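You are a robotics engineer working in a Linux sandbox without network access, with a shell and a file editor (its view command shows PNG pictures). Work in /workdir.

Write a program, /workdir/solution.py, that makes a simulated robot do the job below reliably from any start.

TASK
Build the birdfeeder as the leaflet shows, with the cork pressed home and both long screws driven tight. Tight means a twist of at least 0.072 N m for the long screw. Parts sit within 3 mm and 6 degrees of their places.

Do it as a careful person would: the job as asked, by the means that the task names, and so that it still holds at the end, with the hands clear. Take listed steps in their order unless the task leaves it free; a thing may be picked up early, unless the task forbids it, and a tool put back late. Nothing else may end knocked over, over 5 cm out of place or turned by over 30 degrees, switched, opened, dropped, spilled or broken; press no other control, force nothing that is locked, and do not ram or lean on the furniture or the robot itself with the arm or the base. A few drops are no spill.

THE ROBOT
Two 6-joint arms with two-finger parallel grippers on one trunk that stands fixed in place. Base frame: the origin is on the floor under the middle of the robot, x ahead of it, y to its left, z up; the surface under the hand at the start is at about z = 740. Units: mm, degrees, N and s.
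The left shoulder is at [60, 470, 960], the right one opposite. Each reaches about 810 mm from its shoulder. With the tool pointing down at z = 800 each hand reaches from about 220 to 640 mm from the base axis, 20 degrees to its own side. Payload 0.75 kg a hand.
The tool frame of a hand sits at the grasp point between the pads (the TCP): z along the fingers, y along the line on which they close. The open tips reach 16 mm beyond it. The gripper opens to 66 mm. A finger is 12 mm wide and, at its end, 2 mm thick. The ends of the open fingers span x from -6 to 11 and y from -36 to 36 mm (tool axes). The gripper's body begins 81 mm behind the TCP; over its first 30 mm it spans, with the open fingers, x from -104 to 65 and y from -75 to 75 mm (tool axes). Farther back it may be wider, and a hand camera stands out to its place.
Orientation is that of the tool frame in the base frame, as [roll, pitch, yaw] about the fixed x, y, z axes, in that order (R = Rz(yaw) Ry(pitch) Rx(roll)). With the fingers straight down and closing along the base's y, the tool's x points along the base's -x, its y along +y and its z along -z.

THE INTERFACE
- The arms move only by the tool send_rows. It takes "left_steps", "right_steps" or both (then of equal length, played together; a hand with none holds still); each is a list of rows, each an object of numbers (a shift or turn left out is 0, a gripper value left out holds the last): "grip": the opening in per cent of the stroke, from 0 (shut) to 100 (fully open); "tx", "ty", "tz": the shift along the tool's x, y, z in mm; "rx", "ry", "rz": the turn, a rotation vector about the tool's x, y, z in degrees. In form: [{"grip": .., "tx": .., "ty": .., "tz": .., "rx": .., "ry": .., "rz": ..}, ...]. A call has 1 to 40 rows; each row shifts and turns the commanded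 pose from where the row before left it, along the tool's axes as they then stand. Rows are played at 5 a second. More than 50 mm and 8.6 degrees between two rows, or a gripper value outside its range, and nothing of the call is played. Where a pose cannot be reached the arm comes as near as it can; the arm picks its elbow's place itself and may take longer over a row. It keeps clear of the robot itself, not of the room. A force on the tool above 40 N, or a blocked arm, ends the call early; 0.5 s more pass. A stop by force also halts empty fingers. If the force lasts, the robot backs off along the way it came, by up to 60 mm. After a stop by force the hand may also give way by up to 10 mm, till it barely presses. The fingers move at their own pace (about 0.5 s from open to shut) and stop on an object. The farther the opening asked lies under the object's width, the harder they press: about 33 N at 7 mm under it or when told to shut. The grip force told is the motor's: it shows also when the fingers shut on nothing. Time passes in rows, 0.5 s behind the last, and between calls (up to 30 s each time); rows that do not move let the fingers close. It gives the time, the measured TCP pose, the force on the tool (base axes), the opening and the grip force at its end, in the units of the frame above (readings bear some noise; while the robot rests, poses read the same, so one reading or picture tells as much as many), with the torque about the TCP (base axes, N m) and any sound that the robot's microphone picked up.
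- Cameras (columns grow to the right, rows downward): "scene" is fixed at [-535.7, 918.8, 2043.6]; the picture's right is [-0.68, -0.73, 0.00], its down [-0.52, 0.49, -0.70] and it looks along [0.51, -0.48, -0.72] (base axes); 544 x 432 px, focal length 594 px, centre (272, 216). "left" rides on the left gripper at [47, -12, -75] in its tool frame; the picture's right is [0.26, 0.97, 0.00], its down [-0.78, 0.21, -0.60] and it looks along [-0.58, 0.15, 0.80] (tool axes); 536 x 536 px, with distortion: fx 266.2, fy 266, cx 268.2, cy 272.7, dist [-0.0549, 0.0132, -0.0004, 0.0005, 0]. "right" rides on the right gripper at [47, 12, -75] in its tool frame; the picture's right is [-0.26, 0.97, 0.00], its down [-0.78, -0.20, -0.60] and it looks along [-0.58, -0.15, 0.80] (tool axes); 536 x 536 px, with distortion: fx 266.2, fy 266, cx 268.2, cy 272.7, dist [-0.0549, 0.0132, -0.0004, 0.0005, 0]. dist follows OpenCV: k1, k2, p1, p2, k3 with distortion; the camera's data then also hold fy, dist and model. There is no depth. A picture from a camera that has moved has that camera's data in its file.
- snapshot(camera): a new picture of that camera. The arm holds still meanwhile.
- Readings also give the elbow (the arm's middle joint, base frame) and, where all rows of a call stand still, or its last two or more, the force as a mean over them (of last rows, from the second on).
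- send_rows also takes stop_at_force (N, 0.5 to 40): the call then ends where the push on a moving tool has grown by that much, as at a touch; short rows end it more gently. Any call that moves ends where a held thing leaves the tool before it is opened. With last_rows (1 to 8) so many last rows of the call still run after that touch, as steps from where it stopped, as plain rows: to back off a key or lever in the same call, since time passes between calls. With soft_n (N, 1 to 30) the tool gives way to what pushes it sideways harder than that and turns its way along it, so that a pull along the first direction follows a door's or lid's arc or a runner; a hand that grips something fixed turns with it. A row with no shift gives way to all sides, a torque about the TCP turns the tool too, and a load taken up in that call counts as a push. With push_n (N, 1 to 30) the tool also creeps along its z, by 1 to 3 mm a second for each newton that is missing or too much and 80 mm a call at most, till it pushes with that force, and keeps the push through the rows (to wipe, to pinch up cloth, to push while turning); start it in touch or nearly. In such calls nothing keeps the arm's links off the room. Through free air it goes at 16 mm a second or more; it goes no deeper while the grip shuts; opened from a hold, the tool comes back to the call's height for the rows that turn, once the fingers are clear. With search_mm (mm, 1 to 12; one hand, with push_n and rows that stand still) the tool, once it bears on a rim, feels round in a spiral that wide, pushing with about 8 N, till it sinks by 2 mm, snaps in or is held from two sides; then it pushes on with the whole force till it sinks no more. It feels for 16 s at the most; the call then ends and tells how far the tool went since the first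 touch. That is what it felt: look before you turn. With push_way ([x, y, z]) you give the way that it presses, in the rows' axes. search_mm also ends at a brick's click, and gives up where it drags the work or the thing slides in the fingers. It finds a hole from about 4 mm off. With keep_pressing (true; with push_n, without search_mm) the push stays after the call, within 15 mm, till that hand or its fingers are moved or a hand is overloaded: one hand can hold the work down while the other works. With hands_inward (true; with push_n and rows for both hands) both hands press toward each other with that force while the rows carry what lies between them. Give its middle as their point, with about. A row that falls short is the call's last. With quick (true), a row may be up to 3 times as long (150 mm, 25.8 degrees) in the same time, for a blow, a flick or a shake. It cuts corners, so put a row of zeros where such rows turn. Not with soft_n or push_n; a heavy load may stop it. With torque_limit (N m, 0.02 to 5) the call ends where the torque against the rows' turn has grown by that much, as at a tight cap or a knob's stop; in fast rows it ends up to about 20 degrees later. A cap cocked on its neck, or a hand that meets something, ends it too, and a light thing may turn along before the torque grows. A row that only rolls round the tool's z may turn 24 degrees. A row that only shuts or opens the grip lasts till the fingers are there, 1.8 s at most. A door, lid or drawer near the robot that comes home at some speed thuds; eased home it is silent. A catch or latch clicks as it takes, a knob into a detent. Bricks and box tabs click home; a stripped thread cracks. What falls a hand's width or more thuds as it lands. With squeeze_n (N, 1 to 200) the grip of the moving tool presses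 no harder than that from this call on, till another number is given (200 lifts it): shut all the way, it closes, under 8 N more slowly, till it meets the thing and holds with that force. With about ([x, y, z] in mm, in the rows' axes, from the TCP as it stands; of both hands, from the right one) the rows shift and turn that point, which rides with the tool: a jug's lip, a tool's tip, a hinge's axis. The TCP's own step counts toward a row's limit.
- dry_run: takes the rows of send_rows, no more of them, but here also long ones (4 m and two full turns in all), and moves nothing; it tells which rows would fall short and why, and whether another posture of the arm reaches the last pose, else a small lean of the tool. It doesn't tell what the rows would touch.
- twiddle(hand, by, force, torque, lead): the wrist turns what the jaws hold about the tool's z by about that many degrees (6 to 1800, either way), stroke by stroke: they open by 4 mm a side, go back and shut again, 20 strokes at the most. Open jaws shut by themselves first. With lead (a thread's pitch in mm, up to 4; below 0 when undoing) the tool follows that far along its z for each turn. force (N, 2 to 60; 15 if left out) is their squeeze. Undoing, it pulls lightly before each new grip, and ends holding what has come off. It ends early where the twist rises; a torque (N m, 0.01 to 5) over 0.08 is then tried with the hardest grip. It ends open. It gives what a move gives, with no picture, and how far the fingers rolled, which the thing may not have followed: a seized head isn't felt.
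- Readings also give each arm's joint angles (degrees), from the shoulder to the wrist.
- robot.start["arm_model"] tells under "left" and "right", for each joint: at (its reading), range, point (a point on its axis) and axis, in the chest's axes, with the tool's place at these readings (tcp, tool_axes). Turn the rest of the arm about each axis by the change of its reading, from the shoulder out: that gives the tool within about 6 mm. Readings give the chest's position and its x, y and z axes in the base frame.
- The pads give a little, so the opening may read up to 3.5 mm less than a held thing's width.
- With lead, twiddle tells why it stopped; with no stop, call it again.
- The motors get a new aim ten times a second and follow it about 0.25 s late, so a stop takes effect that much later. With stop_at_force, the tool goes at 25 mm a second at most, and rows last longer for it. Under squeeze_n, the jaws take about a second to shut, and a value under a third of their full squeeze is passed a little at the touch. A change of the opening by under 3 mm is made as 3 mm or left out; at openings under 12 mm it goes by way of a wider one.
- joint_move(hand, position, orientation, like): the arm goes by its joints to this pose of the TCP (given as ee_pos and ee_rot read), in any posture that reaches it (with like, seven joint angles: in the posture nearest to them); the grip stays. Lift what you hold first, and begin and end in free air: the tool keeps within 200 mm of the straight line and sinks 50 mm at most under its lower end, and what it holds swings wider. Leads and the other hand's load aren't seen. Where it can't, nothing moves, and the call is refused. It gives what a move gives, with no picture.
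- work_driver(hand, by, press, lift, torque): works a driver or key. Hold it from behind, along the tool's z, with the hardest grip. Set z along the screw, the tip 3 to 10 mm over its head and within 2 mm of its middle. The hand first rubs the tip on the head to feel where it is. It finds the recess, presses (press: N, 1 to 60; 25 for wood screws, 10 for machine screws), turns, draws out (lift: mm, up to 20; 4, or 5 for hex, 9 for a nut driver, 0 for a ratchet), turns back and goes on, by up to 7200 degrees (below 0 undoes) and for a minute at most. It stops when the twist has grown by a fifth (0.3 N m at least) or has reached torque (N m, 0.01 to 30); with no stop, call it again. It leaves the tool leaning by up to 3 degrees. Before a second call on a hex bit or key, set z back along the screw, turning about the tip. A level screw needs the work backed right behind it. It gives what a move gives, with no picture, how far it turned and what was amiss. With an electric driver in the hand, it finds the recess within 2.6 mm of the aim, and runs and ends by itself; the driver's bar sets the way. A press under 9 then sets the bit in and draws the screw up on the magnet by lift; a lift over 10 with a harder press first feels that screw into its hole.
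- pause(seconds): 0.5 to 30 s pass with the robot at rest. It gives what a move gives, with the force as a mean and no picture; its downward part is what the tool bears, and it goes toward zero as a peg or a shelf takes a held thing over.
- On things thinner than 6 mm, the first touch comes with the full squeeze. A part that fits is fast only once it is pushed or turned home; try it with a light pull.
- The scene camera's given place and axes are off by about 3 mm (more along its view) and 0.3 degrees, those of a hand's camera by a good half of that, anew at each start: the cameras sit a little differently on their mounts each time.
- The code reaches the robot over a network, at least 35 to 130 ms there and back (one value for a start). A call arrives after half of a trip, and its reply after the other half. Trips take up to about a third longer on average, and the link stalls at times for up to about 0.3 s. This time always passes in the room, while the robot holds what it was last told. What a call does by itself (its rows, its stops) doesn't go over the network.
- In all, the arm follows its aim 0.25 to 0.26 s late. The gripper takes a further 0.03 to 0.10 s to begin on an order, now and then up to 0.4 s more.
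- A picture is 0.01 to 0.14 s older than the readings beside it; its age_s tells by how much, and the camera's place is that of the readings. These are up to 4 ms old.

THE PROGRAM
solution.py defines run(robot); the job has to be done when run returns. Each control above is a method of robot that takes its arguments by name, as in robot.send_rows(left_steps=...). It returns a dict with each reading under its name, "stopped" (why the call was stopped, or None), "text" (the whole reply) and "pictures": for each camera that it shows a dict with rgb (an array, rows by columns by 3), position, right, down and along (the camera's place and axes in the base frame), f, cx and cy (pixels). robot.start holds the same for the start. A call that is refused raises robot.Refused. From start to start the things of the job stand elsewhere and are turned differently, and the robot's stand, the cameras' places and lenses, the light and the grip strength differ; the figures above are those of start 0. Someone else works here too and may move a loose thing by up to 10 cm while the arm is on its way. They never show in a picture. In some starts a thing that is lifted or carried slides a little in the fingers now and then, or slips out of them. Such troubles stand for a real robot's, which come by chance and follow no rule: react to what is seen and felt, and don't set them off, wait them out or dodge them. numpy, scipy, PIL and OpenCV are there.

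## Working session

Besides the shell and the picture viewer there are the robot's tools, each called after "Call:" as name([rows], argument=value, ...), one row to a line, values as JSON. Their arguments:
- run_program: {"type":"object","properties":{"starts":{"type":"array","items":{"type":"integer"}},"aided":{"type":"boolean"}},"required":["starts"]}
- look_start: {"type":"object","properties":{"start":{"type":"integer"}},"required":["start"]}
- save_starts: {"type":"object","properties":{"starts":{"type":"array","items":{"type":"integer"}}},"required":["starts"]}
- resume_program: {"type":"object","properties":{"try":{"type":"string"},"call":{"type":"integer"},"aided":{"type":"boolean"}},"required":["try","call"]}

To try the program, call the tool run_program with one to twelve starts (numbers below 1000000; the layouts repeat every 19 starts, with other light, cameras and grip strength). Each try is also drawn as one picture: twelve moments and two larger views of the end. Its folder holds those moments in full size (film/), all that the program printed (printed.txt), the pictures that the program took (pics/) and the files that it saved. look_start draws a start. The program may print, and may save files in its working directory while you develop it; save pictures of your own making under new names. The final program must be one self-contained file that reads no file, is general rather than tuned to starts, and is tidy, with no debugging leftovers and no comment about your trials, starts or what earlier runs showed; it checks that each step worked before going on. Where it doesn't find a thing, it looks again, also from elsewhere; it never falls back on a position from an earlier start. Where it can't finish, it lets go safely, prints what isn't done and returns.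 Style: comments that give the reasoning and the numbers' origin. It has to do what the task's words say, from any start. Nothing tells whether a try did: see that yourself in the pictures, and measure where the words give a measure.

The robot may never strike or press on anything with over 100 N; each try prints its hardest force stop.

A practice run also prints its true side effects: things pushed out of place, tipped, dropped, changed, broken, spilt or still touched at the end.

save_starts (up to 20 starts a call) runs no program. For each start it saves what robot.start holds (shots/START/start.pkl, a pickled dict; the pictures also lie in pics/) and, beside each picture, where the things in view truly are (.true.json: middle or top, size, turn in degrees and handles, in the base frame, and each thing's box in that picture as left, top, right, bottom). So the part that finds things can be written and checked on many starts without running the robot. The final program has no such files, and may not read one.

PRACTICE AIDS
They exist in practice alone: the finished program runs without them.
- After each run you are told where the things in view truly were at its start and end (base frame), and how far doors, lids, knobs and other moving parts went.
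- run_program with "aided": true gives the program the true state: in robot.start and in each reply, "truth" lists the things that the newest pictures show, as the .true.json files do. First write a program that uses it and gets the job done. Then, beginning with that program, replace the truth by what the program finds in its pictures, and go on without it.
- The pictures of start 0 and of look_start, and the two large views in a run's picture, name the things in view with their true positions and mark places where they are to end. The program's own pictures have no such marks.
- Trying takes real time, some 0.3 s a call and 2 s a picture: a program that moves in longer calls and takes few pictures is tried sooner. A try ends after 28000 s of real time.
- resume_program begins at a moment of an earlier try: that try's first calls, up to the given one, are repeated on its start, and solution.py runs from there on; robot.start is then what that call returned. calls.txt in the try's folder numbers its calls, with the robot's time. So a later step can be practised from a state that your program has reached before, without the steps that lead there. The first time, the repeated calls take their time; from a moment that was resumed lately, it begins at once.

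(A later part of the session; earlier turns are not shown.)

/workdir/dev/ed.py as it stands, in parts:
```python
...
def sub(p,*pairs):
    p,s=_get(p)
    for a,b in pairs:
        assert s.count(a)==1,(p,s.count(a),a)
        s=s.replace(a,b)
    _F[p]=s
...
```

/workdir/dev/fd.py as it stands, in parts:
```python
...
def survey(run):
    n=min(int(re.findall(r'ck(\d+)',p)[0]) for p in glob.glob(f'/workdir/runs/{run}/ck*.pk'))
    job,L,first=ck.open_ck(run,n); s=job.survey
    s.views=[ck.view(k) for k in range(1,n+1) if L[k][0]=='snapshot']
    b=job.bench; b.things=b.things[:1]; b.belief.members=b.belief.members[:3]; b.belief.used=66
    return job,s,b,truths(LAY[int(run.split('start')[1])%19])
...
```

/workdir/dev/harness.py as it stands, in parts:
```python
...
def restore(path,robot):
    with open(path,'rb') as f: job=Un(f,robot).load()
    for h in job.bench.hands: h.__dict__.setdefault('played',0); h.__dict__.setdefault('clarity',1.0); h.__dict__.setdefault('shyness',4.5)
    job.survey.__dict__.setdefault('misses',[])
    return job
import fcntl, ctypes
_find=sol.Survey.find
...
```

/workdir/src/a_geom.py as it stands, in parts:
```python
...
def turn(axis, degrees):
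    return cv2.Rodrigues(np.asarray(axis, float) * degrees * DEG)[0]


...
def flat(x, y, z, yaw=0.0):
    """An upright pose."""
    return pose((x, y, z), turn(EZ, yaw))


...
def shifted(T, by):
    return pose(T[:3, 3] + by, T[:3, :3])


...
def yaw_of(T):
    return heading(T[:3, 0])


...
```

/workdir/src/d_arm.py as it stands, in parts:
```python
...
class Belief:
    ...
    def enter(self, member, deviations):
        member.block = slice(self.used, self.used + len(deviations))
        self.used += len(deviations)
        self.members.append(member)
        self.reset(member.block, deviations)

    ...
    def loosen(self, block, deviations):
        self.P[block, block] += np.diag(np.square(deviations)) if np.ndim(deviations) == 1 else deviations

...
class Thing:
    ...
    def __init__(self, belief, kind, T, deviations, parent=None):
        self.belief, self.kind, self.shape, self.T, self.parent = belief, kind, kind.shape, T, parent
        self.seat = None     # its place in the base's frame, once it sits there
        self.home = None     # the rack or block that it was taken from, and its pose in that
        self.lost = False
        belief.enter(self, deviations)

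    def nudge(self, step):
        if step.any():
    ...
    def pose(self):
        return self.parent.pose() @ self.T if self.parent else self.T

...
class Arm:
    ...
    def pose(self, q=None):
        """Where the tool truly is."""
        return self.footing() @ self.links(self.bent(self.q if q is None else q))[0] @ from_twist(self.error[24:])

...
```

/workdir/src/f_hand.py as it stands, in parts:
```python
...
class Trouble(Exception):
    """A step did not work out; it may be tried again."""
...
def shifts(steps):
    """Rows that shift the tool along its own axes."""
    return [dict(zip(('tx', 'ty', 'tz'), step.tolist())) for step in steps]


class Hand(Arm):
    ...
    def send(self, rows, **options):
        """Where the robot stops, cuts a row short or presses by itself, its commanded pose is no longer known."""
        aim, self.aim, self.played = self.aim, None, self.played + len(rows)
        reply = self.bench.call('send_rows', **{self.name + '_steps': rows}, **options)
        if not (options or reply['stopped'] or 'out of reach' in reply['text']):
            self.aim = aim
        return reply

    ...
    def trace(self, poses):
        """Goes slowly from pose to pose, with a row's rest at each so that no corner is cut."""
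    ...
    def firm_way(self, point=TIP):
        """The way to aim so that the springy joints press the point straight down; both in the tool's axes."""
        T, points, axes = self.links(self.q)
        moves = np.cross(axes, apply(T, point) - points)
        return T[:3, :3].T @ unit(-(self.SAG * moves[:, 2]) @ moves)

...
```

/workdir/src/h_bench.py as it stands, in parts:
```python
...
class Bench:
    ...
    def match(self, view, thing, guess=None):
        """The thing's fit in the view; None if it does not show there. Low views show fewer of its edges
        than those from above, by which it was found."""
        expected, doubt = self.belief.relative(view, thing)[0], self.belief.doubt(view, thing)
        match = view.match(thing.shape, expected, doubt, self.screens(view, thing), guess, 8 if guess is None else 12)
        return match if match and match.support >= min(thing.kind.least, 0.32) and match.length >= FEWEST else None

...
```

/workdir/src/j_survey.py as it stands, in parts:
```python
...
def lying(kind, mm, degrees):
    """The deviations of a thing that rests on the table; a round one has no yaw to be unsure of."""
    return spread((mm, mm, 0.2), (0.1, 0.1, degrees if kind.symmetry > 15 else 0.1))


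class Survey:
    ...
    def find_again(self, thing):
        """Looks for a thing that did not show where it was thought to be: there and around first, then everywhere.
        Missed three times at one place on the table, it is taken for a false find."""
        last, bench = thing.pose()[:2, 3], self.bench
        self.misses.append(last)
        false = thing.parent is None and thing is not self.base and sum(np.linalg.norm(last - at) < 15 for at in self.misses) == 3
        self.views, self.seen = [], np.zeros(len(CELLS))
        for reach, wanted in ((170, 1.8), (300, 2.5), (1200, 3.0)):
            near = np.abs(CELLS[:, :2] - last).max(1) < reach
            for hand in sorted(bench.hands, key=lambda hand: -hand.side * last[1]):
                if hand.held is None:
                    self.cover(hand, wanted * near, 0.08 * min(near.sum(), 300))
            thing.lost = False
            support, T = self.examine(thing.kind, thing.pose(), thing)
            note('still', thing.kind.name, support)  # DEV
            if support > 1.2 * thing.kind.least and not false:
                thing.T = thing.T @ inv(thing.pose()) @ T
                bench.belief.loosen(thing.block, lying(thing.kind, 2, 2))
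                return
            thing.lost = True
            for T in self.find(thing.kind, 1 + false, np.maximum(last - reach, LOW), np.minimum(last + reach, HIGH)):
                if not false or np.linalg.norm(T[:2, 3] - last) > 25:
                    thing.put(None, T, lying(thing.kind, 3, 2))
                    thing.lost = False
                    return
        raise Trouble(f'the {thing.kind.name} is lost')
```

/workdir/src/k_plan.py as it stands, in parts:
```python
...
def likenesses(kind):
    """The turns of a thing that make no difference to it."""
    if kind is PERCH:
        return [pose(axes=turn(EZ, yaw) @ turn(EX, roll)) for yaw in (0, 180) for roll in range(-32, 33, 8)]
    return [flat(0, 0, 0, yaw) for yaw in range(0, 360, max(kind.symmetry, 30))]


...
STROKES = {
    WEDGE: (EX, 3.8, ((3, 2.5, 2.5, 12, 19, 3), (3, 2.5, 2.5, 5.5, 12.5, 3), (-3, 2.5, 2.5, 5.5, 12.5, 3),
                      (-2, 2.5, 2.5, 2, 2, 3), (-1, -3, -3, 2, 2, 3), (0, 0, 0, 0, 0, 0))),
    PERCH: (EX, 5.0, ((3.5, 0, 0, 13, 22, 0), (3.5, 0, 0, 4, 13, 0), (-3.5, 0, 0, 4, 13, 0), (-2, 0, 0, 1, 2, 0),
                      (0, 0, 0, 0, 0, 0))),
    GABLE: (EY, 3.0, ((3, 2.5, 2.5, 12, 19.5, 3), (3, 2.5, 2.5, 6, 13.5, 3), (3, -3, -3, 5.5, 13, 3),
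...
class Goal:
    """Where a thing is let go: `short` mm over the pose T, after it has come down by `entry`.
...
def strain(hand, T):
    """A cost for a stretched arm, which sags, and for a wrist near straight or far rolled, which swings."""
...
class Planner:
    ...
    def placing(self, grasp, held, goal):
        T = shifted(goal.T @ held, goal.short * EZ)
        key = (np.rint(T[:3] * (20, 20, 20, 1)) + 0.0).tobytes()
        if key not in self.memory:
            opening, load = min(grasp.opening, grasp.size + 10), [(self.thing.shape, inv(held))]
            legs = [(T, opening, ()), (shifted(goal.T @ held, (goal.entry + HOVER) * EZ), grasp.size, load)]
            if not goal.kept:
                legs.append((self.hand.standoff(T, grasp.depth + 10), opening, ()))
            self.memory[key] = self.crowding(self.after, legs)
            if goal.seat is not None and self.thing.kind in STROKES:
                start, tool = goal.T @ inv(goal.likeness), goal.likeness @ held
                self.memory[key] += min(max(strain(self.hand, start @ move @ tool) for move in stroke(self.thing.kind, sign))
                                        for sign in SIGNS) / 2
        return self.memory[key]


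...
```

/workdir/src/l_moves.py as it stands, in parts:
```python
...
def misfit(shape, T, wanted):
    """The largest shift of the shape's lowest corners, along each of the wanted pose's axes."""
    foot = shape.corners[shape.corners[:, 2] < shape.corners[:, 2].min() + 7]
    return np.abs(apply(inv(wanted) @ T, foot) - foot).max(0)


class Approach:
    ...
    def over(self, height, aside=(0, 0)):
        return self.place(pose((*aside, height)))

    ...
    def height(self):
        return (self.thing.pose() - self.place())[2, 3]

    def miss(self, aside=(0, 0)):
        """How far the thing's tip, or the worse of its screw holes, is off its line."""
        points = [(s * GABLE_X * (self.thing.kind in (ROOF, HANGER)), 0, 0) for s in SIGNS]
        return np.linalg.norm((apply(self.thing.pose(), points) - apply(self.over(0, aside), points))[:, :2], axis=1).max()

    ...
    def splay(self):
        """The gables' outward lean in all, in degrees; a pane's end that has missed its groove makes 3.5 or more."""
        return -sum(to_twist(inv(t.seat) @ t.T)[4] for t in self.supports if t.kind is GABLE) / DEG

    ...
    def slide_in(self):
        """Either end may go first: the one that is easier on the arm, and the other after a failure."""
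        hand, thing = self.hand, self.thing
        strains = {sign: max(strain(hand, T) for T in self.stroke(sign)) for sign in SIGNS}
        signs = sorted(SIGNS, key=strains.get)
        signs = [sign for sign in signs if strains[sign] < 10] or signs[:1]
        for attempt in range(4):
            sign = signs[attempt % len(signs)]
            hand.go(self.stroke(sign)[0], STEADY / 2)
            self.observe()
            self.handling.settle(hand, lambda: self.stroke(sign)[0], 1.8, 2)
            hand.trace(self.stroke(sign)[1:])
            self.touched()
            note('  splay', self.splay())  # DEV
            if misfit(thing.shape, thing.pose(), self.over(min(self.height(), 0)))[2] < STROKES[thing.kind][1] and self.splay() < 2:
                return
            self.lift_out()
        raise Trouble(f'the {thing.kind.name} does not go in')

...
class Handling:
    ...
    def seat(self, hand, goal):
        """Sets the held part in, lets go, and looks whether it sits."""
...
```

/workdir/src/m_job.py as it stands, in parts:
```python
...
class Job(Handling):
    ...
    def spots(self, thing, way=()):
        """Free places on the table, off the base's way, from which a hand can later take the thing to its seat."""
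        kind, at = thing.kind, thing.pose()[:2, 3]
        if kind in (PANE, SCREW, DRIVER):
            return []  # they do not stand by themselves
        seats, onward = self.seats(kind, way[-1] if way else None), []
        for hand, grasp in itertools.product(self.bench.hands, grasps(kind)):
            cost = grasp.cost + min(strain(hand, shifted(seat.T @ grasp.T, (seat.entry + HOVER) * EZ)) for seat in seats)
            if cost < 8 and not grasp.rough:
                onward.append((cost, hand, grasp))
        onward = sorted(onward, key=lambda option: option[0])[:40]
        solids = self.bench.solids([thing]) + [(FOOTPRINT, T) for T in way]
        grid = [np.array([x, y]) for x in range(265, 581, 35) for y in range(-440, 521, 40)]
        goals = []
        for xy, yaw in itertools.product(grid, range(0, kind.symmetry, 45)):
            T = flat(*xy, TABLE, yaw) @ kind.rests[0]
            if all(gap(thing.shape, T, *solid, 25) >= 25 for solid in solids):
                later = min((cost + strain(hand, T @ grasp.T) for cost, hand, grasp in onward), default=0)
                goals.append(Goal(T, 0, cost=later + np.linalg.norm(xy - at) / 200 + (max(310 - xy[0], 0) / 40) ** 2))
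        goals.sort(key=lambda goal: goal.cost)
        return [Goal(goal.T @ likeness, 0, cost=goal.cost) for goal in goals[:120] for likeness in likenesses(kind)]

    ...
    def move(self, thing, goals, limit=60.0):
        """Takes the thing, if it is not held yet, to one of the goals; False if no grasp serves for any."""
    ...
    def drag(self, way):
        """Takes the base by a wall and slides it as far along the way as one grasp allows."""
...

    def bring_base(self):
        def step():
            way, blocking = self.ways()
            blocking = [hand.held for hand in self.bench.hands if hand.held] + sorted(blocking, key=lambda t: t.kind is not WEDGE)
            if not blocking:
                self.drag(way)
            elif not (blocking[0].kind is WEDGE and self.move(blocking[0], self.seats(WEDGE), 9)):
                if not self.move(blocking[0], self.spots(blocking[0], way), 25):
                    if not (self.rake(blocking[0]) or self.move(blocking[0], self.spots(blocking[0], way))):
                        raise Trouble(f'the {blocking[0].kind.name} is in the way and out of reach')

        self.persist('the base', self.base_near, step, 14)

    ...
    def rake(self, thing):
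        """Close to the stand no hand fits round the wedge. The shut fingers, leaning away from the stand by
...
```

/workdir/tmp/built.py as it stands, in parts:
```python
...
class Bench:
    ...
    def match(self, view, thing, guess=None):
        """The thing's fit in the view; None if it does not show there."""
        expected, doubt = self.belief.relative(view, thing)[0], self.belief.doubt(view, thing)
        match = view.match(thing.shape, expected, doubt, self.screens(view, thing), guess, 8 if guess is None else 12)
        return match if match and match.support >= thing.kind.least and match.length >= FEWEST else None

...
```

```bash
cd /workdir; cat > tmp/e.py <<'EOF'
exec(open('dev/ed.py').read())
sub('d_arm.py',("""        self.lost = False
        belief.enter(self, deviations)
""","""        self.lost = False
        self.least = min(kind.least, 0.32)   # low views show fewer of its edges than those from above
        belief.enter(self, deviations)
"""))
sub('h_bench.py',("""        \"\"\"The thing's fit in the view; None if it does not show there. Low views show fewer of its edges
        than those from above, by which it was found.\"\"\"
""","""        \"\"\"The thing's fit in the view; None if it does not show there.\"\"\"
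"""),("match.support >= min(thing.kind.least, 0.32) and","match.support >= thing.least and"))
sub('j_survey.py',("""                thing.T = thing.T @ inv(thing.pose()) @ T
                bench.belief.loosen(thing.block, lying(thing.kind, 2, 2))
""","""                # It is still there, so in this light its edges show poorly from near by.
                thing.least = min(thing.least, 0.65 * thing.kind.least)
                thing.T = thing.T @ inv(thing.pose()) @ T
                bench.belief.loosen(thing.block, lying(thing.kind, 2, 2))
"""))
sub('l_moves.py',("""            if misfit(thing.shape, thing.pose(), self.over(min(self.height(), 0)))[2] < STROKES[thing.kind][1] and self.splay() < 2:
                return
""","""            # The fingers may stand on the base and keep the part from sinking, so each try forgives a little more.
            proud = misfit(thing.shape, thing.pose(), self.over(min(self.height(), 0)))[2]
            if proud < STROKES[thing.kind][1] + 0.7 * attempt and self.splay() < 2:
                return
"""))
sub('k_plan.py',("""        T = shifted(goal.T @ held, goal.short * EZ)
        key""","""        # A thing that is already held, and lower than was meant, has to go somewhere: it may drop 3 mm.
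        T = shifted(goal.T @ held, (goal.short + 3 * (self.hand.held is self.thing)) * EZ)
        key"""))
sub('m_job.py',("""            if all(gap(thing.shape, T, *solid, 25) >= 25 for solid in solids):
                later = min((cost + strain(hand, T @ grasp.T) for cost, hand, grasp in onward), default=0)
                goals.append(Goal(T, 0, cost=later + np.linalg.norm(xy - at) / 200 + (max(310 - xy[0], 0) / 40) ** 2))
""","""            if holder and all(strain(holder, T @ likeness @ inv(thing.T)) > 25 for likeness in likenesses(kind)):
                continue
            if all(gap(thing.shape, T, *solid, 14) >= 14 for solid in solids):
                cramped = (25 - min(25, *(gap(thing.shape, T, *solid, 25) for solid in solids))) / 1.5
                later = min((cost + strain(hand, T @ grasp.T) for cost, hand, grasp in onward), default=0)
                goals.append(Goal(T, 0, cost=later + cramped + np.linalg.norm(xy - at) / 200 + (max(310 - xy[0], 0) / 40) ** 2))
"""),("""        goals = []
        for xy, yaw""","""        goals, holder = [], thing.parent if thing.parent in self.bench.hands else None
        for xy, yaw"""),
("""            if not blocking:
                self.drag(way)
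            elif not (blocking[0].kind is WEDGE and self.move(blocking[0], self.seats(WEDGE), 9)):
                if not self.move(blocking[0], self.spots(blocking[0], way), 25):
                    if not (self.rake(blocking[0]) or self.move(blocking[0], self.spots(blocking[0], way))):
                        raise Trouble(f'the {blocking[0].kind.name} is in the way and out of reach')
""","""            if blocking:
                self.clear_away(blocking[0], way)
            else:
                self.drag(way)
"""),
("""    def bring_base(self):
""","""    def clear_away(self, thing, way):
        \"\"\"Takes a thing off the base's way, by the easiest means first. The wedge comes first in the leaflet,
        so it may go straight to its seat.\"\"\"
        seats = self.seats(WEDGE) if thing.kind is WEDGE else []
        if not self.move(thing, seats, 9):
            spots = self.spots(thing, way)
            if not (self.move(thing, spots, 25) or self.rake(thing) or self.move(thing, spots + seats)
                    or thing.parent and self.move(thing, self.spots(thing))):
                raise Trouble(f'the {thing.kind.name} is in the way and out of reach')

    def bring_base(self):
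"""))
sub('../dev/harness.py',("""    job.survey.__dict__.setdefault('misses',[])
""","""    job.survey.__dict__.setdefault('misses',[])
    for t in job.bench.things: t.__dict__.setdefault('least',min(t.kind.least,0.32))
"""))
EOF
python tmp/e.py; grep -n "=====\|TROUBLE" runs/043_start140/notes.txt | head; grep -n "=====\|TROUBLE" runs/043_start129/notes.txt | head -12; for s in 130 134 137 138; do grep "===== driving" runs/043_start$s/notes.txt | awk '{printf $1" "}'; echo; done; cat dev/sol.py | head -30
```

```text
17: 35   95 ===== the base
68: 85  231 TROUBLE the base the wedge does not go in
69: 86  233 ===== the base
71: 86  233 TROUBLE the base the wedge is in the way and out of reach
72: 86  233 ===== the base
74: 86  233 TROUBLE the base the wedge is in the way and out of reach
75: 86  233 ===== the base
77: 86  233 TROUBLE the base the wedge is in the way and out of reach
78: 86  233 ===== the base
80: 86  233 TROUBLE the base the wedge is in the way and out of reach
17: 34   90 ===== the base
53: 69  182 ===== the base
59: 74  203 ===== the base
76:100  269 ===== the base
89:117  323 ===== the perch
120:145  382 ===== the perch
123:147  388 ===== the perch
127:156  405 ===== the perch
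131:164  422 ===== the perch
138:206  511 TROUBLE the perch the perch is lost
139:206  511 ===== the perch
143:215  538 ===== the perch
450 478 493 510 530 546 563 
454 478 498 518 
508 540 555 
433 463 479 500 515 
exec(open('/workdir/dev/lib.py').read())
```

```bash
cd /workdir; echo '{"troubles":5,"resume":["043_start140/ck86.pk","043_start129/ck117.pk"],"stop":"gable"}' > tmp/cfg.json; cat solution.py | head -20
```

```text
import sys
sys.path.insert(0,'/workdir/dev')
from harness import run
```

Call:
resume_program(try="043_start140", call=86, aided=true)

```text
start 140: the program ran to its end; ended at 434 s after 97 calls; force stops 0; side effects: none; picture: runs/044_start140/film.png
truly, at the start (base frame, mm): feeder base middle [487.0, 21.0, 754.0], turned -146.0 degrees; seed wedge middle [263.0, 14.0, 756.0], turned -86.0 degrees; feeder gable middle [554.0, 413.0, 790.0], turned -104.0 degrees; clear pane middle [460.0, 265.0, 782.0], turned -90.0 degrees; feeder perch middle [258.0, 306.0, 746.0], turned -93.0 degrees; feeder gable middle [449.0, 487.0, 790.0], turned -106.0 degrees; clear pane middle [520.0, 265.0, 782.0], turned -90.0 degrees; feeder perch middle [414.0, 294.0, 746.0], turned -87.0 degrees; green feeder roof middle [340.0, -299.0, 761.0], turned -89.0 degrees; feeder hanger middle [463.0, -308.0, 771.0], turned -93.0 degrees; filler cork middle [631.0, -182.0, 752.0], turned -16.0 degrees; long screw middle [530.0, -160.0, 812.0], turned -90.0 degrees; long screw middle [530.0, -210.0, 812.0], turned -90.0 degrees; electric cross screwdriver middle [529.0, -332.0, 899.0], turned -90.0 degrees; way bar (green end pushed in: it drives in; red: o middle [524.0, -332.0, 848.0], slid to 5.0 (shut -5.0, open 5.0); cross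 screwdriver middle [530.0, -416.0, 841.0], turned -90.0 degrees
truly, at the end (base frame, mm): feeder base middle [346.0, 31.0, 754.0], turned -91.0 degrees; seed wedge middle [346.0, 31.0, 772.0], turned -91.0 degrees; feeder gable middle [554.0, 413.0, 790.0], turned -104.0 degrees; clear pane middle [460.0, 265.0, 782.0], turned -90.0 degrees; feeder perch middle [252.0, 32.0, 756.0], turned -91.0 degrees; feeder gable middle [449.0, 487.0, 790.0], turned -106.0 degrees; clear pane middle [520.0, 265.0, 782.0], turned -90.0 degrees; feeder perch middle [440.0, 29.0, 756.0], turned 89.0 degrees; green feeder roof middle [340.0, -299.0, 761.0], turned -89.0 degrees; feeder hanger middle [463.0, -308.0, 771.0], turned -93.0 degrees; filler cork middle [631.0, -182.0, 752.0], turned -16.0 degrees; long screw middle [530.0, -210.0, 812.0], turned -90.0 degrees; way bar (green end pushed in: it drives in; red: o middle [524.0, -332.0, 848.0], slid to 5.0 (shut -5.0, open 5.0); electric cross screwdriver middle [529.0, -332.0, 899.0], turned -90.0 degrees; cross screwdriver middle [530.0, -416.0, 841.0], turned -90.0 degrees
truly, parts that move: way bar (green end pushed in: it drives in; red: o slides from -5 (shut) to 5 (open) mm: 5 at the start, 5 to 5 on the way, 5 at the end; electric cross screwdriver shaft turns from 0 (shut) to 360 (open) degrees: 0 at the start, 0 to 0 on the way, 0 at the end
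resumed 043_start140/ck86.pk
stopped by cfg
calls 183 sim 433 real 148 cpu 18 MB 122
```

Call:
resume_program(try="043_start129", call=117, aided=true)

```text
start 129: the program ran to its end; ended at 484 s after 76 calls; force stops 0; side effects: none; picture: runs/045_start129/film.png
truly, at the start (base frame, mm): feeder base middle [537.0, 51.0, 754.0], turned -4.0 degrees; seed wedge middle [289.0, 132.0, 756.0], turned -87.0 degrees; feeder gable middle [651.0, 432.0, 790.0], turned -80.0 degrees; clear pane middle [510.0, 315.0, 782.0], turned -90.0 degrees; feeder perch middle [275.0, 340.0, 746.0], turned -89.0 degrees; feeder gable middle [509.0, 474.0, 790.0], turned -100.0 degrees; clear pane middle [570.0, 315.0, 782.0], turned -90.0 degrees; feeder perch middle [445.0, 295.0, 746.0], turned -94.0 degrees; green feeder roof middle [365.0, -224.0, 761.0], turned -92.0 degrees; feeder hanger middle [512.0, -234.0, 771.0], turned 85.0 degrees; filler cork middle [363.0, -7.0, 752.0], turned -125.0 degrees; long screw middle [580.0, -110.0, 812.0], turned -90.0 degrees; long screw middle [580.0, -160.0, 812.0], turned -90.0 degrees; electric cross screwdriver middle [579.0, -282.0, 899.0], turned -90.0 degrees; way bar (green end pushed in: it drives in; red: o middle [574.0, -282.0, 848.0], slid to 5.0 (shut -5.0, open 5.0); electric cross screwdriver shaft middle [580.0, -282.0, 795.0], turned to 0.0 degrees (shut 0.0, open 360.0)
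truly, at the end (base frame, mm): feeder base middle [344.0, 13.0, 754.0], turned 91.0 degrees; seed wedge middle [344.0, 12.0, 772.0], turned -89.0 degrees; feeder gable middle [651.0, 432.0, 790.0], turned -80.0 degrees; clear pane middle [510.0, 315.0, 782.0], turned -90.0 degrees; feeder perch middle [439.0, 14.0, 756.0], turned 91.0 degrees; feeder gable middle [509.0, 474.0, 790.0], turned -100.0 degrees; clear pane middle [570.0, 315.0, 782.0], turned -90.0 degrees; feeder perch middle [250.0, 10.0, 756.0], turned -89.0 degrees; green feeder roof middle [365.0, -224.0, 761.0], turned -92.0 degrees; feeder hanger middle [512.0, -234.0, 771.0], turned 85.0 degrees; filler cork middle [338.0, 200.0, 752.0], turned -123.0 degrees; long screw middle [580.0, -110.0, 812.0], turned -90.0 degrees; long screw middle [580.0, -160.0, 812.0], turned -90.0 degrees; electric cross screwdriver middle [579.0, -282.0, 899.0], turned -90.0 degrees; cross screwdriver middle [580.0, -366.0, 841.0], turned -90.0 degrees
truly, parts that move: way bar (green end pushed in: it drives in; red: o slides from -5 (shut) to 5 (open) mm: 5 at the start, 5 to 5 on the way, 5 at the end; electric cross screwdriver shaft turns from 0 (shut) to 360 (open) degrees: 0 at the start, 0 to 0 on the way, 0 at the end
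resumed 043_start129/ck117.pk
stopped by cfg
calls 193 sim 484 real 118 cpu 15 MB 135
```

```bash
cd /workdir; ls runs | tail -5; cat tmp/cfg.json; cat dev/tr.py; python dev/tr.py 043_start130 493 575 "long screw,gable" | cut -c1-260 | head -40
```

```text
043_start137
043_start138
043_start140
044_start140
045_start129
{"troubles":5,"resume":["043_start140/ck86.pk","043_start129/ck117.pk"],"stop":"gable"}
"python dev/tr.py RUN first last names [all]: notes merged with the truth (centre in the base's true frame or, with @, the room's)"
import sys, glob, pickle, numpy as np, re
sys.path.insert(0,'/workdir/dev')
import wrap as W
run=glob.glob('/workdir/runs/'+sys.argv[1]+'*')[0]; a,b=int(sys.argv[2]),int(sys.argv[3]); names=sys.argv[4].split(',')
L=W.load(run); N=open(run+'/notes.txt').read().split('\n')
first=int(N[0].split()[0]) if L[0][2]['t']>0 else 0
notes={}
for l in N:
    m=re.match(r'\s*(\d+)\s+(\d+) (.*)',l)
    if m and (len(sys.argv)>5 or not re.match(r'  see(?!.*MOVED)|  settle|watch',m[3])): notes.setdefault(int(m[1]),[]).append(re.sub(r' +',' ',m[3]))
base=None; prev=None
for n in range(max(first,0),min(b+1,len(L)+first)):
    name,k,r=L[n-first]; tr=r.get('truth',[])
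    for t in tr:
        if t['name']=='feeder base': base=t
    if n<a: continue
    out=[]
    for nm in names:
        for t in tr:
            if nm.strip('@') in t['name'] and 'yaw' in t and 'driver' not in t['name'].replace(nm.strip('@'),'') :
                c=np.array(t['centre']); yaw=t['yaw']
                if '@' not in nm:
                    y=np.radians((base['yaw']+180)%180-180 if base['yaw']>0 else base['yaw']); d=c-base['centre']
                    if np.hypot(*d[:2])>200: continue
                    c=[d[0]*np.cos(y)+d[1]*np.sin(y),-d[0]*np.sin(y)+d[1]*np.cos(y),c[2]-740]; yaw=(yaw-base['yaw']+90)%180-90
                out.append('%s(%.0f %.0f %.0f y%.0f t%s)'%(nm[:3],*c,yaw,t.get('tilt')))
    s=' '.join(out); show=s!=prev; prev=s
    if n in notes or show: print(n,name[:4],'; '.join(notes.get(n,[]))[:170],('|| '+s) if show else '')
493 send ===== driving a screw; plan driver right cost 0.38 grasp [ 0. 0. 90.] goal [342.3 -84.2 886.6] 30.00 0.00 || lon(-75 -1 82 y-90 t1) lon(75 -0 75 y41 t0) gab(-75 -1 66 y0 t0) gab(75 -0 66 y0 t0)
498 snap  see rl base MOVED 892 > 1131 [-0.13 -0.03 -0.07 -0.2 -0.09 -0.43];  see rl driver MOVED 389 > 452 [ 0.24 -1.54 0.04 -0.63 -0.07 0.72];  off [-0.4 -0.2 20.2 -0.6 0.2 0.8] 
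499 send  go 5 [ 0.47 -0.51 -0.98 0.09 0.15 -0.2 ] 
501 snap  see rl screw MOVED 0 > 23 [ 0.06 0.1 1.05 -0.43 0.27 0. ];  off [ 0.53 -0.15 3.17 0.15 0.34 -0.07] sd [0.5 0.64 0.19 0.27 0.2 0.41] 
502 send  go -3 [ 1.62 0.91 1.67 0.22 -0.24 0. ] 
503 send drive 0 None [-0.12, 0.09, 0.0] [6.0, 7.9, 9.7] 2.37 [ 1.11 0.87 -2.38 0.6 -1.25 -0.04] || lon(-75 -2 82 y68 t1) lon(75 -0 75 y41 t0) gab(-75 -1 66 y0 t0) gab(75 -0 66 y0 t0)
504 send drive 0 None [-0.15, 0.13, 0.0] [4.0, 5.8, 9.0] 2.37 [ 1.08 0.76 -2.38 0.7 -1.45 -0.05] || lon(-75 -2 82 y33 t1) lon(75 -0 75 y41 t0) gab(-75 -1 66 y0 t0) gab(75 -0 66 y0 t0)
505 send drive 1 None [-0.08, 0.07, 0.05] [3.3, 4.8, 15.2] 2.54 [ 1.08 0.54 -2.56 1.19 -2.65 -0.11] || lon(-75 -2 82 y-8 t1) lon(75 -0 75 y41 t0) gab(-75 -1 66 y0 t0) gab(75 -0 66 y0 t0)
506 send drive 2 None [-0.12, 0.09, 0.09] [3.4, 3.9, 14.3] 2.43 [ 1.46 0.64 -2.44 1.29 -2.75 -0.02] || lon(-75 -2 82 y70 t1) lon(75 -0 75 y41 t0) gab(-75 -1 66 y0 t0) gab(75 -0 66 y0 t0)
507 send drive 3 None [-0.12, 0.09, 0.08] [4.0, 4.9, 13.8] 2.53 [ 1.46 0.64 -2.54 1.29 -2.75 -0.02] || lon(-75 -2 82 y-26 t1) lon(75 -0 75 y41 t0) gab(-75 -1 66 y0 t0) gab(75 -0 66 y0 t0)
508 send drive 4 None [0.07, -0.04, 0.01] [0.0, 0.7, 8.0] 2.53 [ 1.1 0.62 -2.54 1.29 -2.75 -0.02] || lon(-75 -2 82 y-2 t1) lon(75 -0 75 y41 t0) gab(-75 -1 66 y0 t0) gab(75 -0 66 y0 t0)
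509 send  || lon(-75 -1 82 y55 t1) lon(75 -0 75 y41 t0) gab(-75 -1 66 y0 t0) gab(75 -0 66 y0 t0)
510 snap ===== driving a screw; plan driver right cost 0.21 grasp [ 0. 0. 90.] goal [341.8 -85.2 887.4] 30.00 0.00 
514 snap  off [-0.6 -1.1 20. -0.1 0.1 0.1] sd [0.41 0.53 0.2 0.22 0.17 0.34] 
515 send  go 5 [-0.89 0.63 -0.2 0.05 0.16 0.1 ] 
517 snap  off [-2.08 0.17 4.89 0.09 0.29 0.07] sd [0.36 0.46 0.17 0.19 0.15 0.3 ] 
518 send  go 4 [-1.4 -1.5 -1.1 -0.36 0.46 -0.2 ] 
519 send  go 4 [-1.22 0.17 -0.81 -0.06 0.36 0.1 ] 
520 send  go 4 [-2.02 0.24 -0.5 -0.06 0.46 0. ] 
521 send  go -3 [ 1.52 0.84 3.73 0.13 -0.24 -0.12] || lon(-76 0 82 y55 t1) lon(75 -0 75 y41 t0) gab(-75 -1 66 y0 t0) gab(75 -0 66 y0 t0)
522 send drive 0 None [-0.05, 0.15, 0.01] [7.2, 10.2, 9.8] 1.29 [ 1.53 0.87 -1.23 0.52 -1.25 -0.16] || lon(-76 -2 82 y64 t1) lon(75 -0 75 y41 t0) gab(-75 -1 66 y0 t0) gab(75 -0 66 y0 t0)
523 send drive 0 None [-0.06, 0.1, -0.02] [4.5, 6.1, 8.4] 2.40 [ 1.06 0.35 -2.34 0.62 -1.55 -0.18] || lon(-75 -2 82 y69 t1) lon(75 -0 75 y41 t0) gab(-75 -1 66 y0 t0) gab(75 -0 66 y0 t0)
524 send drive 0 None [-0.1, 0.16, -0.05] [4.6, 7.9, 11.9] 2.41 [ 0.53 0.19 -2.34 0.72 -1.75 -0.09] || lon(-75 -2 82 y-42 t1) lon(75 -0 75 y41 t0) gab(-75 -1 66 y0 t0) gab(75 -0 66 y0 t0)
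525 send drive 1 None [0.02, -0.01, 0.09] [1.4, 1.8, 15.1] 2.27 [ 1.33 -0.4 -2.21 1.12 -2.85 -0.04] || lon(-75 -2 82 y62 t2) lon(75 -0 75 y41 t0) gab(-75 -1 66 y0 t0) gab(75 -0 66 y0 t0)
526 send drive 2 None [-0.05, 0.05, 0.07] [2.7, 3.9, 17.1] 2.27 [ 1.34 -0.26 -2.2 1.11 -2.95 -0.05] || lon(-75 -2 82 y47 t1) lon(75 -0 75 y41 t0) gab(-75 -1 66 y0 t0) gab(75 -0 66 y0 t0)
527 send drive 3 None [-0.12, 0.08, 0.09] [3.3, 3.2, 12.6] 2.27 [ 1.54 -0.06 -2.21 1.12 -2.85 -0.04] || lon(-75 -1 82 y-22 t1) lon(75 -0 75 y41 t0) gab(-75 -1 66 y0 t0) gab(75 -0 66 y0 t0)
528 send drive 4 None [0.07, -0.07, 0.0] [0.4, 0.1, 6.8] 2.28 [ 1.65 -0.65 -2.22 1.02 -2.75 -0.03] || lon(-75 -1 82 y31 t2) lon(75 -0 75 y41 t0) gab(-75 -1 66 y0 t0) gab(75 -0 66 y0 t0)
529 send  || lon(-75 -2 82 y-65 t1) lon(75 -0 75 y41 t0) gab(-75 -1 66 y0 t0) gab(75 -0 66 y0 t0)
530 snap  see l screw MOVED 0 > 27 [ 0.06 0.15 5.46 -0.6 0.23 0. ]; ===== driving a screw; plan driver right cost 0.29 grasp [ 0. 0. 90.] goal [341.4 -85.8 890.7] 30.00 0.00 
534 snap  off [-0.3 0.2 21.6 0.1 0.2 0.1] sd [0.33 0.42 0.2 0.17 0.13 0.27] 
535 send  go 5 [ 0.47 0.38 -1.5 0.04 0.05 0.01] 
537 snap  off [-0.89 0.13 3.61 0.08 0.22 0.01] sd [0.3 0.38 0.17 0.16 0.12 0.25] 
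538 send  go -3 [-0.44 -1.19 0.66 -0.15 -0.06 0.01] 
539 send drive 0 None [0.07, -0.09, -0.01] [7.6, 9.6, 9.4] 2.27 [ 0.86 0.3 -5.31 0.73 -1.66 -0.06] || lon(-75 -2 82 y-19 t2) lon(75 -0 75 y41 t0) gab(-75 -1 66 y0 t0) gab(75 -0 66 y0 t0)
540 send drive 0 None [-0.01, -0.13, -0.06] [6.2, 8.7, 8.8] 2.27 [ 0.85 0.55 -5.31 0.82 -1.96 -0.07] || lon(-75 -2 82 y69 t1) lon(75 -0 75 y41 t0) gab(-75 -1 66 y0 t0) gab(75 -0 66 y0 t0)
541 send drive 1 None [0.09, -0.03, 0.04] [4.0, 5.1, 15.3] 2.30 [ 0.74 0.61 -5.35 1.42 -2.97 -0.03] || lon(-75 -2 82 y-33 t1) lon(75 -0 75 y41 t0) gab(-75 -1 66 y0 t0) gab(75 -0 66 y0 t0)
542 send drive 2 None [0.26, -0.12, 0.04] [5.0, 6.5, 13.5] 2.30 [ 0.59 0.36 -5.35 1.42 -2.97 -0.03] || lon(-75 -2 82 y14 t2) lon(75 -0 75 y41 t0) gab(-75 -1 66 y0 t0) gab(75 -0 66 y0 t0)
543 send drive 3 None [0.14, -0.1, 0.1] [4.8, 6.3, 14.5] 2.40 [ 0.62 0.22 -5.45 1.42 -2.97 -0.03] || lon(-75 -2 82 y88 t2) lon(75 -0 75 y41 t0) gab(-75 -1 66 y0 t0) gab(75 -0 66 y0 t0)
544 send drive 4 None [0.13, -0.04, 0.08] [3.4, 5.3, 12.1] 2.30 [ 0.49 0.19 -5.35 1.42 -2.97 -0.03] || lon(-75 -1 82 y-64 t1) lon(75 1 75 y41 t0) gab(-75 0 66 y0 t0) gab(75 1 66 y0 t0)
545 send  || lon(-75 0 82 y21 t2) lon(75 1 75 y41 t0) gab(-75 0 66 y0 t0) gab(75 1 66 y0 t0)
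```

```bash
cd /workdir; cat > tmp/v.py <<'EOF'
VAR=open('/workdir/tmp/var.txt').read().split()
def run_driver(self, approach, screw):
    hand, depths, stirs, twisted = approach.hand, [-math.inf], 0, False
    way = hand.firm_way(hand.held.T[:3, 3])
    def rep(tag,reply):
        tr=[t for t in reply.get('truth',[]) if t['name']=='long screw']; b=[t for t in reply.get('truth',[]) if t['name']=='feeder base']
        t=min(tr,key=lambda t:np.linalg.norm(np.array(t['centre'][:2])-screw.pose()[:2,3])) if tr else {}
        print(tag,np.round((hand.held.pose()-self.base.pose()@screw.seat)[:3,3]-(0,0,132),1),np.round(reply['right_force']),t.get('centre'),t.get('tilt'),b and b[0]['centre'][:2],reply.get('heard') or '')
    try:
        while stirs < 4:
            if len(depths) > 1 and depths[-1] < depths[-2] + 0.7 and not twisted:
                stirs += 1
                if VAR[0]=='raw':
                    r=float(VAR[2])+float(VAR[3])*(stirs-1)
                    path=np.array([np.zeros(3)]+[turn(EZ,30*k)@EX*r for k in range(15)]+[np.zeros(3)])
                    rows=shifts(np.diff(path,axis=0)@hand.pose()[:3,:3])
                    for k in range(0,16,4): rep('  q',hand.send(rows[k:k+4],push_n=float(VAR[1]),push_way=way.tolist()))
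                else:
                    T=hand.held.pose(); c=(self.base.pose()@screw.seat)[:2,3]; r=float(VAR[2])
                    at=lambda d: flat(*(c+d[:2]),T[2,3]+float(VAR[1]),yaw_of(T))@inv(hand.held.T)
                    hand.go(at(np.zeros(3)),SLOW,touch=True); rep('  u',self.bench.robot.last)
                    for k0 in range(0,8,2):
                        hand.trace([at(turn(EZ,45*k+100*stirs)@EX*r) for k in (k0,k0+1)]); rep('  q',self.bench.robot.last)
                    hand.go(at(np.zeros(3)),SLOW,touch=True); rep('  c',self.bench.robot.last)
                    depths.append(-math.inf)
            reply = hand.send([{}]*10, push_n=8, push_way=way.tolist())
            depths.append(FLOOR + SCREW_LENGTH - (hand.held.pose() - self.base.pose())[2, 3]); rep('push %d'%stirs,reply)
            if reply['stopped'] or approach.miss() > 8:
                break
            confirmed = twisted or 'click' in (reply.get('heard') or '')
            twisted = reply[hand.name + '_wrist_torque'][2] > TIGHT + WRIST_FRICTION and depths[-1] > THREAD / 2
            if twisted and confirmed or depths[-1]>5.2:
                print('SUNK'); break
    finally:
        import harness; raise harness.Stop
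Job.run_driver=run_driver
EOF
echo "raw 8 4.5 1" > tmp/var.txt
cat > tmp/cfg.json <<'EOF'
{"troubles":5,"resume":["043_start130/ck530.pk","043_start134/ck478.pk","043_start138/ck479.pk"],"patch":"exec(open('/workdir/tmp/v.py').read(),globals())"}
EOF
for s in 134 137 138; do echo $s; grep "===== driving\| drive " runs/043_start$s/notes.txt | awk '{ if ($3=="=====") printf "\n"$1": "; else { match($0,/\] [0-9.-]+ \[/); printf $4"/"substr($0,RSTART+2,RLENGTH-4)" "} }'; echo; done
```

```text
134

454: 0/5.43 0/7.11 0/9.09 0/9.37 
478: 0/1.79 0/1.76 1/1.84 2/1.66 3/1.97 4/2.00 
498: 0/1.69 0/1.76 1/1.96 2/2.08 3/2.10 4/2.10 
518: 0/4.96 0/6.42 0/8.07 0/9.00 
137

508: 0/2.05 0/2.20 1/2.13 2/2.23 3/2.28 4/2.30 
540: 0/4.91 0/6.89 0/9.05 0/9.37 
555: 0/5.20 0/6.74 0/8.81 0/9.24 
138

433: 0/1.84 0/1.76 1/2.01 2/2.07 3/1.77 4/1.87 
463: 0/-0.95 0/-1.24 1/7.57 1/9.56 
479: 0/4.88 0/8.47 0/8.81 1/9.70 1/9.70 2/9.91 3/9.92 4/9.96 
500: 0/5.48 0/5.43 1/8.25 
515: 0/2.51 0/5.26 0/7.00 0/8.66 
```

Call:
resume_program(try="043_start130", call=530, aided=true)

```text
start 130: the program ran to its end; ended at 1301 s after 34 calls; force stops 0; side effects: feeder tools power is still touched; picture: runs/046_start130/film.png
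truly, at the start (base frame, mm): feeder base middle [508.0, 32.0, 754.0], turned -96.0 degrees; seed wedge middle [324.0, -26.0, 756.0], turned -58.0 degrees; feeder gable middle [566.0, 476.0, 790.0], turned -120.0 degrees; clear pane middle [510.0, 265.0, 782.0], turned -90.0 degrees; feeder perch middle [295.0, 291.0, 746.0], turned -96.0 degrees; feeder gable middle [382.0, 471.0, 790.0], turned -89.0 degrees; clear pane middle [570.0, 265.0, 782.0], turned -90.0 degrees; feeder perch middle [431.0, 274.0, 746.0], turned -95.0 degrees; green feeder roof middle [346.0, -261.0, 761.0], turned -94.0 degrees; feeder hanger middle [649.0, -198.0, 771.0], turned -115.0 degrees; filler cork middle [493.0, -221.0, 752.0], turned -66.0 degrees; long screw middle [580.0, -160.0, 812.0], turned -90.0 degrees; long screw middle [580.0, -210.0, 812.0], turned -90.0 degrees; electric cross screwdriver middle [579.0, -332.0, 899.0], turned -90.0 degrees; way bar (green end pushed in: it drives in; red: o middle [574.0, -332.0, 848.0], slid to 5.0 (shut -5.0, open 5.0); electric cross screwdriver shaft middle [580.0, -332.0, 795.0], turned to 0.0 degrees (shut 0.0, open 360.0)
truly, at the end (base frame, mm): feeder base middle [346.0, -161.0, 754.0], turned -89.0 degrees; seed wedge middle [346.0, -160.0, 772.0], turned -89.0 degrees; feeder gable middle [346.0, -85.0, 806.0], turned -89.0 degrees; feeder perch middle [252.0, -161.0, 756.0], turned -89.0 degrees; feeder gable middle [347.0, -235.0, 806.0], turned 91.0 degrees; clear pane middle [311.0, -160.0, 812.0], turned -90.0 degrees; feeder perch middle [441.0, -159.0, 756.0], turned -89.0 degrees; green feeder roof middle [346.0, -160.0, 853.0], turned -89.0 degrees; feeder hanger middle [346.0, -160.0, 905.0], turned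 -89.0 degrees; filler cork middle [346.0, -160.0, 874.0], turned -34.0 degrees; long screw middle [346.0, -86.0, 815.0], turned 158.0 degrees; long screw middle [347.0, -236.0, 815.0], turned -49.0 degrees; electric cross screwdriver middle [338.0, -96.0, 1030.0], turned -150.0 degrees; way bar (green end pushed in: it drives in; red: o middle [338.0, -88.0, 980.0], slid to 5.0 (shut -5.0, open 5.0); electric cross screwdriver shaft middle [343.0, -89.0, 927.0], turned to -51627.9 degrees (shut 0.0, open 360.0); cross screwdriver middle [580.0, -416.0, 841.0], turned -90.0 degrees
truly, parts that move: way bar (green end pushed in: it drives in; red: o slides from -5 (shut) to 5 (open) mm: 5 at the start, 5 to 5 on the way, 5 at the end; electric cross screwdriver shaft turns from 0 (shut) to 360 (open) degrees: 0 at the start, -51627.9 to 0 on the way, -51627.9 at the end
resumed 043_start130/ck530.pk
push 0 [ 0.2 -1.2 -1.8] [ 7. 10.  5.] [345.0, -85.0, 822.0] 1 [347.0, -160.0] 
push 0 [ 0.2 -1.  -2.4] [ 6.  9. 10.] [345.0, -85.0, 822.0] 1 [347.0, -160.0] 
  q [ 0.9  0.2 -2.3] [ 6.  5. 13.] [345.0, -85.0, 822.0] 1 [347.0, -160.0] 
  q [-0.3 -1.2 -2.4] [ 9. 10.  9.] [345.0, -85.0, 822.0] 2 [347.0, -160.0] 
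  q [ 0.2 -2.3 -2.7] [-7. -5.  1.] [345.0, -85.0, 822.0] 2 [347.0, -160.0] 
  q [ 1.  -1.9 -2.4] [ 5.  6. 16.] [345.0, -85.0, 822.0] 2 [347.0, -160.0] 
push 1 [ 0.5 -2.  -2.4] [-1. -4.  5.] [345.0, -85.0, 822.0] 2 [347.0, -160.0] 
  q [ 2.9 -1.1 -2.4] [ 3.  0. 11.] [346.0, -85.0, 822.0] 2 [347.0, -160.0] 
  q [-0.3 -2.2 -2.3] [ 8. 10. 12.] [345.0, -85.0, 822.0] 2 [347.0, -160.0] 
  q [ 0.3 -3.3 -2.5] [-6. -6.  3.] [345.0, -85.0, 822.0] 1 [347.0, -160.0] 
  q [ 2.1 -3.  -2.6] [ 5.  6. 14.] [346.0, -85.0, 822.0] 2 [347.0, -160.0] 
push 2 [ 0.1 -3.1 -2.5] [-1. -2.  8.] [345.0, -85.0, 822.0] 1 [347.0, -160.0] 
  q [ 2.5  0.3 -2.7] [ 3.  2. 14.] [346.0, -83.0, 822.0] 1 [347.0, -160.0] 
  q [-0.7 -3.2 -2.4] [ 8. 11. 11.] [345.0, -85.0, 822.0] 2 [346.0, -160.0] 
  q [ 1.5 -4.1 -2.6] [-6. -6.  5.] [345.0, -85.0, 822.0] 2 [346.0, -160.0] 
  q [ 1.8 -4.  -2.5] [ 5.  6. 18.] [345.0, -85.0, 822.0] 2 [346.0, -160.0] 
push 3 [ 0.6 -4.  -2.6] [2. 1. 9.] [345.0, -85.0, 822.0] 1 [346.0, -160.0] 
  q [ 2.3 -1.3 -5.2] [ 4.  1. 14.] [346.0, -85.0, 820.0] 0 [346.0, -160.0] 
  q [ 1.4 -3.9 -6.4] [11. 12.  8.] [346.0, -85.0, 818.0] 0 [346.0, -160.0] 
  q [ 1.4 -6.1 -7.2] [-5. -6.  2.] [346.0, -86.0, 818.0] 0 [346.0, -161.0] 
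  q [ 1.7 -6.2 -8.9] [ 5.  5. 15.] [346.0, -86.0, 816.0] 0 [346.0, -161.0] 
push 4 [ -1.2  -2.4 -10.3] [ 4.  6. 10.] [346.0, -86.0, 815.0] 0 [346.0, -161.0] click
SUNK
stopped by cfg
calls 564 sim 1301 real 123 cpu 3 MB 119
```

```bash
cd /workdir; echo "free 0.5 2.5" > tmp/var.txt
```

```text
(no output)
```

Call:
resume_program(try="043_start130", call=530, aided=true)

```text
start 130: the program ran to its end; ended at 1353 s after 50 calls; force stops 0; side effects: feeder tools power is still touched; picture: runs/047_start130/film.png
truly, at the start (base frame, mm): feeder base middle [508.0, 32.0, 754.0], turned -96.0 degrees; seed wedge middle [324.0, -26.0, 756.0], turned -58.0 degrees; feeder gable middle [566.0, 476.0, 790.0], turned -120.0 degrees; clear pane middle [510.0, 265.0, 782.0], turned -90.0 degrees; feeder perch middle [295.0, 291.0, 746.0], turned -96.0 degrees; feeder gable middle [382.0, 471.0, 790.0], turned -89.0 degrees; clear pane middle [570.0, 265.0, 782.0], turned -90.0 degrees; feeder perch middle [431.0, 274.0, 746.0], turned -95.0 degrees; green feeder roof middle [346.0, -261.0, 761.0], turned -94.0 degrees; feeder hanger middle [649.0, -198.0, 771.0], turned -115.0 degrees; filler cork middle [493.0, -221.0, 752.0], turned -66.0 degrees; long screw middle [580.0, -160.0, 812.0], turned -90.0 degrees; long screw middle [580.0, -210.0, 812.0], turned -90.0 degrees; electric cross screwdriver middle [579.0, -332.0, 899.0], turned -90.0 degrees; way bar (green end pushed in: it drives in; red: o middle [574.0, -332.0, 848.0], slid to 5.0 (shut -5.0, open 5.0); electric cross screwdriver shaft middle [580.0, -332.0, 795.0], turned to 0.0 degrees (shut 0.0, open 360.0)
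truly, at the end (base frame, mm): feeder base middle [347.0, -160.0, 754.0], turned -90.0 degrees; seed wedge middle [346.0, -160.0, 772.0], turned -90.0 degrees; feeder gable middle [346.0, -85.0, 806.0], turned -90.0 degrees; feeder perch middle [252.0, -160.0, 756.0], turned -90.0 degrees; feeder gable middle [347.0, -235.0, 806.0], turned 90.0 degrees; clear pane middle [311.0, -160.0, 812.0], turned -90.0 degrees; feeder perch middle [441.0, -159.0, 756.0], turned -90.0 degrees; green feeder roof middle [346.0, -160.0, 853.0], turned -90.0 degrees; feeder hanger middle [347.0, -160.0, 905.0], turned -90.0 degrees; filler cork middle [346.0, -160.0, 874.0], turned -34.0 degrees; long screw middle [346.0, -85.0, 819.0], turned -39.0 degrees; long screw middle [347.0, -235.0, 815.0], turned -46.0 degrees; electric cross screwdriver middle [344.0, -88.0, 1035.0], turned -151.0 degrees; way bar (green end pushed in: it drives in; red: o middle [342.0, -82.0, 984.0], slid to 5.0 (shut -5.0, open 5.0); electric cross screwdriver shaft middle [345.0, -86.0, 931.0], turned to -41647.3 degrees (shut 0.0, open 360.0); cross screwdriver middle [580.0, -416.0, 841.0], turned -90.0 degrees
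truly, parts that move: way bar (green end pushed in: it drives in; red: o slides from -5 (shut) to 5 (open) mm: 5 at the start, 5 to 5 on the way, 5 at the end; electric cross screwdriver shaft turns from 0 (shut) to 360 (open) degrees: 0 at the start, -41647.3 to 0 on the way, -41647.3 at the end
 0.4 -1.1 -2.5] [ 5.  7. 10.] [345.0, -85.0, 822.0] 1 [347.0, -160.0] 
  u [-0.   0.3 -1.8] [6. 8. 0.] [346.0, -84.0, 822.0] 2 [347.0, -160.0] 
  q [-0.6  1.6 -2.2] [-1. -0. -6.] [346.0, -84.0, 822.0] 2 [347.0, -160.0] 
  q [-0.6 -1.2 -2.3] [ 0.  0. -4.] [346.0, -85.0, 822.0] 2 [347.0, -160.0] 
  q [ 1.5 -1.5 -2.2] [-2. -1. -6.] [347.0, -85.0, 822.0] 2 [347.0, -160.0] 
  q [ 1.4  0.6 -2.4] [-2. -3. -6.] [347.0, -84.0, 822.0] 1 [347.0, -160.0] 
  c [-0.8 -0.9 -2.4] [ 3.  3. -2.] [346.0, -85.0, 822.0] 2 [347.0, -160.0] 
push 1 [ 0.1 -0.8 -2.6] [ 8.  8. 10.] [345.0, -85.0, 822.0] 1 [347.0, -160.0] 
push 1 [ 0.4 -1.  -2.6] [5. 7. 9.] [345.0, -85.0, 822.0] 1 [347.0, -160.0] 
  u [-0.3  1.4 -2.3] [-4. -5. -6.] [345.0, -84.0, 822.0] 0 [347.0, -160.0] 
  q [-0.4 -1.2 -2.4] [ 1.  0. -4.] [346.0, -85.0, 822.0] 2 [347.0, -160.0] 
  q [ 3.  -0.7 -2.4] [ 4.  3. -1.] [347.0, -85.0, 822.0] 1 [347.0, -160.0] 
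  q [ 1.2  1.5 -2.5] [-4. -4. -6.] [346.0, -84.0, 822.0] 0 [347.0, -160.0] 
  q [-0.8  1.6 -2.3] [ 3.  3. -4.] [346.0, -84.0, 822.0] 1 [347.0, -160.0] 
  c [-0.8  1.3 -2.3] [ 1.  2. -3.] [346.0, -84.0, 822.0] 1 [347.0, -160.0] 
push 2 [-0.   1.3 -2.3] [ 8.  9. 10.] [345.0, -84.0, 822.0] 0 [347.0, -160.0] 
push 2 [-0.2  0.8 -2.5] [6. 7. 8.] [345.0, -84.0, 822.0] 1 [347.0, -160.0] 
  u [ 1.3  0.8 -2.4] [ 4.  6. -0.] [346.0, -84.0, 822.0] 1 [347.0, -160.0] 
  q [ 3.  -1.4 -2.5] [-6. -7. -8.] [347.0, -85.0, 822.0] 2 [347.0, -160.0] 
  q [ 1.1  2.3 -2.4] [ 1.  2. -3.] [346.0, -83.0, 822.0] 0 [347.0, -160.0] 
  q [-0.7  1.1 -2.4] [-0. -2. -5.] [346.0, -84.0, 822.0] 2 [347.0, -160.0] 
  q [-0.6 -1.  -2.6] [ 4.  4. -0.] [346.0, -85.0, 822.0] 2 [347.0, -160.0] 
  c [-0.4 -0.9 -1.5] [-1. -1. -3.] [346.0, -85.0, 822.0] 2 [347.0, -160.0] 
push 3 [ 0.9  1.3 -2.6] [ 7. 10. 10.] [345.0, -84.0, 822.0] 1 [347.0, -160.0] 
push 3 [ 0.7  0.7 -2.6] [ 6.  8. 11.] [345.0, -84.0, 822.0] 1 [347.0, -160.0] 
  u [-0.3  0.3 -2.5] [-2. -3. -6.] [345.0, -84.0, 822.0] 1 [347.0, -160.0] 
  q [ 0.5  2.5 -2.4] [ 4.  4. -1.] [345.0, -83.0, 822.0] 0 [347.0, -160.0] 
  q [-0.7  0.4 -2.2] [ 1.  3. -2.] [346.0, -85.0, 820.0] 0 [347.0, -160.0] 
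  q [-1.3 -0.7 -1.3] [ 2.  2. -2.] [346.0, -85.0, 820.0] 0 [347.0, -160.0] 
  q [ 1.1  0.7 -3.4] [-1. -0. -4.] [346.0, -85.0, 820.0] 0 [347.0, -160.0] 
  c [ 1.2  0.7 -3.2] [ 2. -0. -4.] [346.0, -85.0, 820.0] 0 [347.0, -160.0] 
push 4 [ 1.   1.4 -5.8] [ 7. 10.  9.] [346.0, -85.0, 819.0] 0 [347.0, -160.0] 
SUNK
stopped by cfg
calls 580 sim 1353 real 210 cpu 4 MB 119
```

```bash
cd /workdir; echo "free 0.7 3.8" > tmp/var.txt
```

```text
(no output)
```

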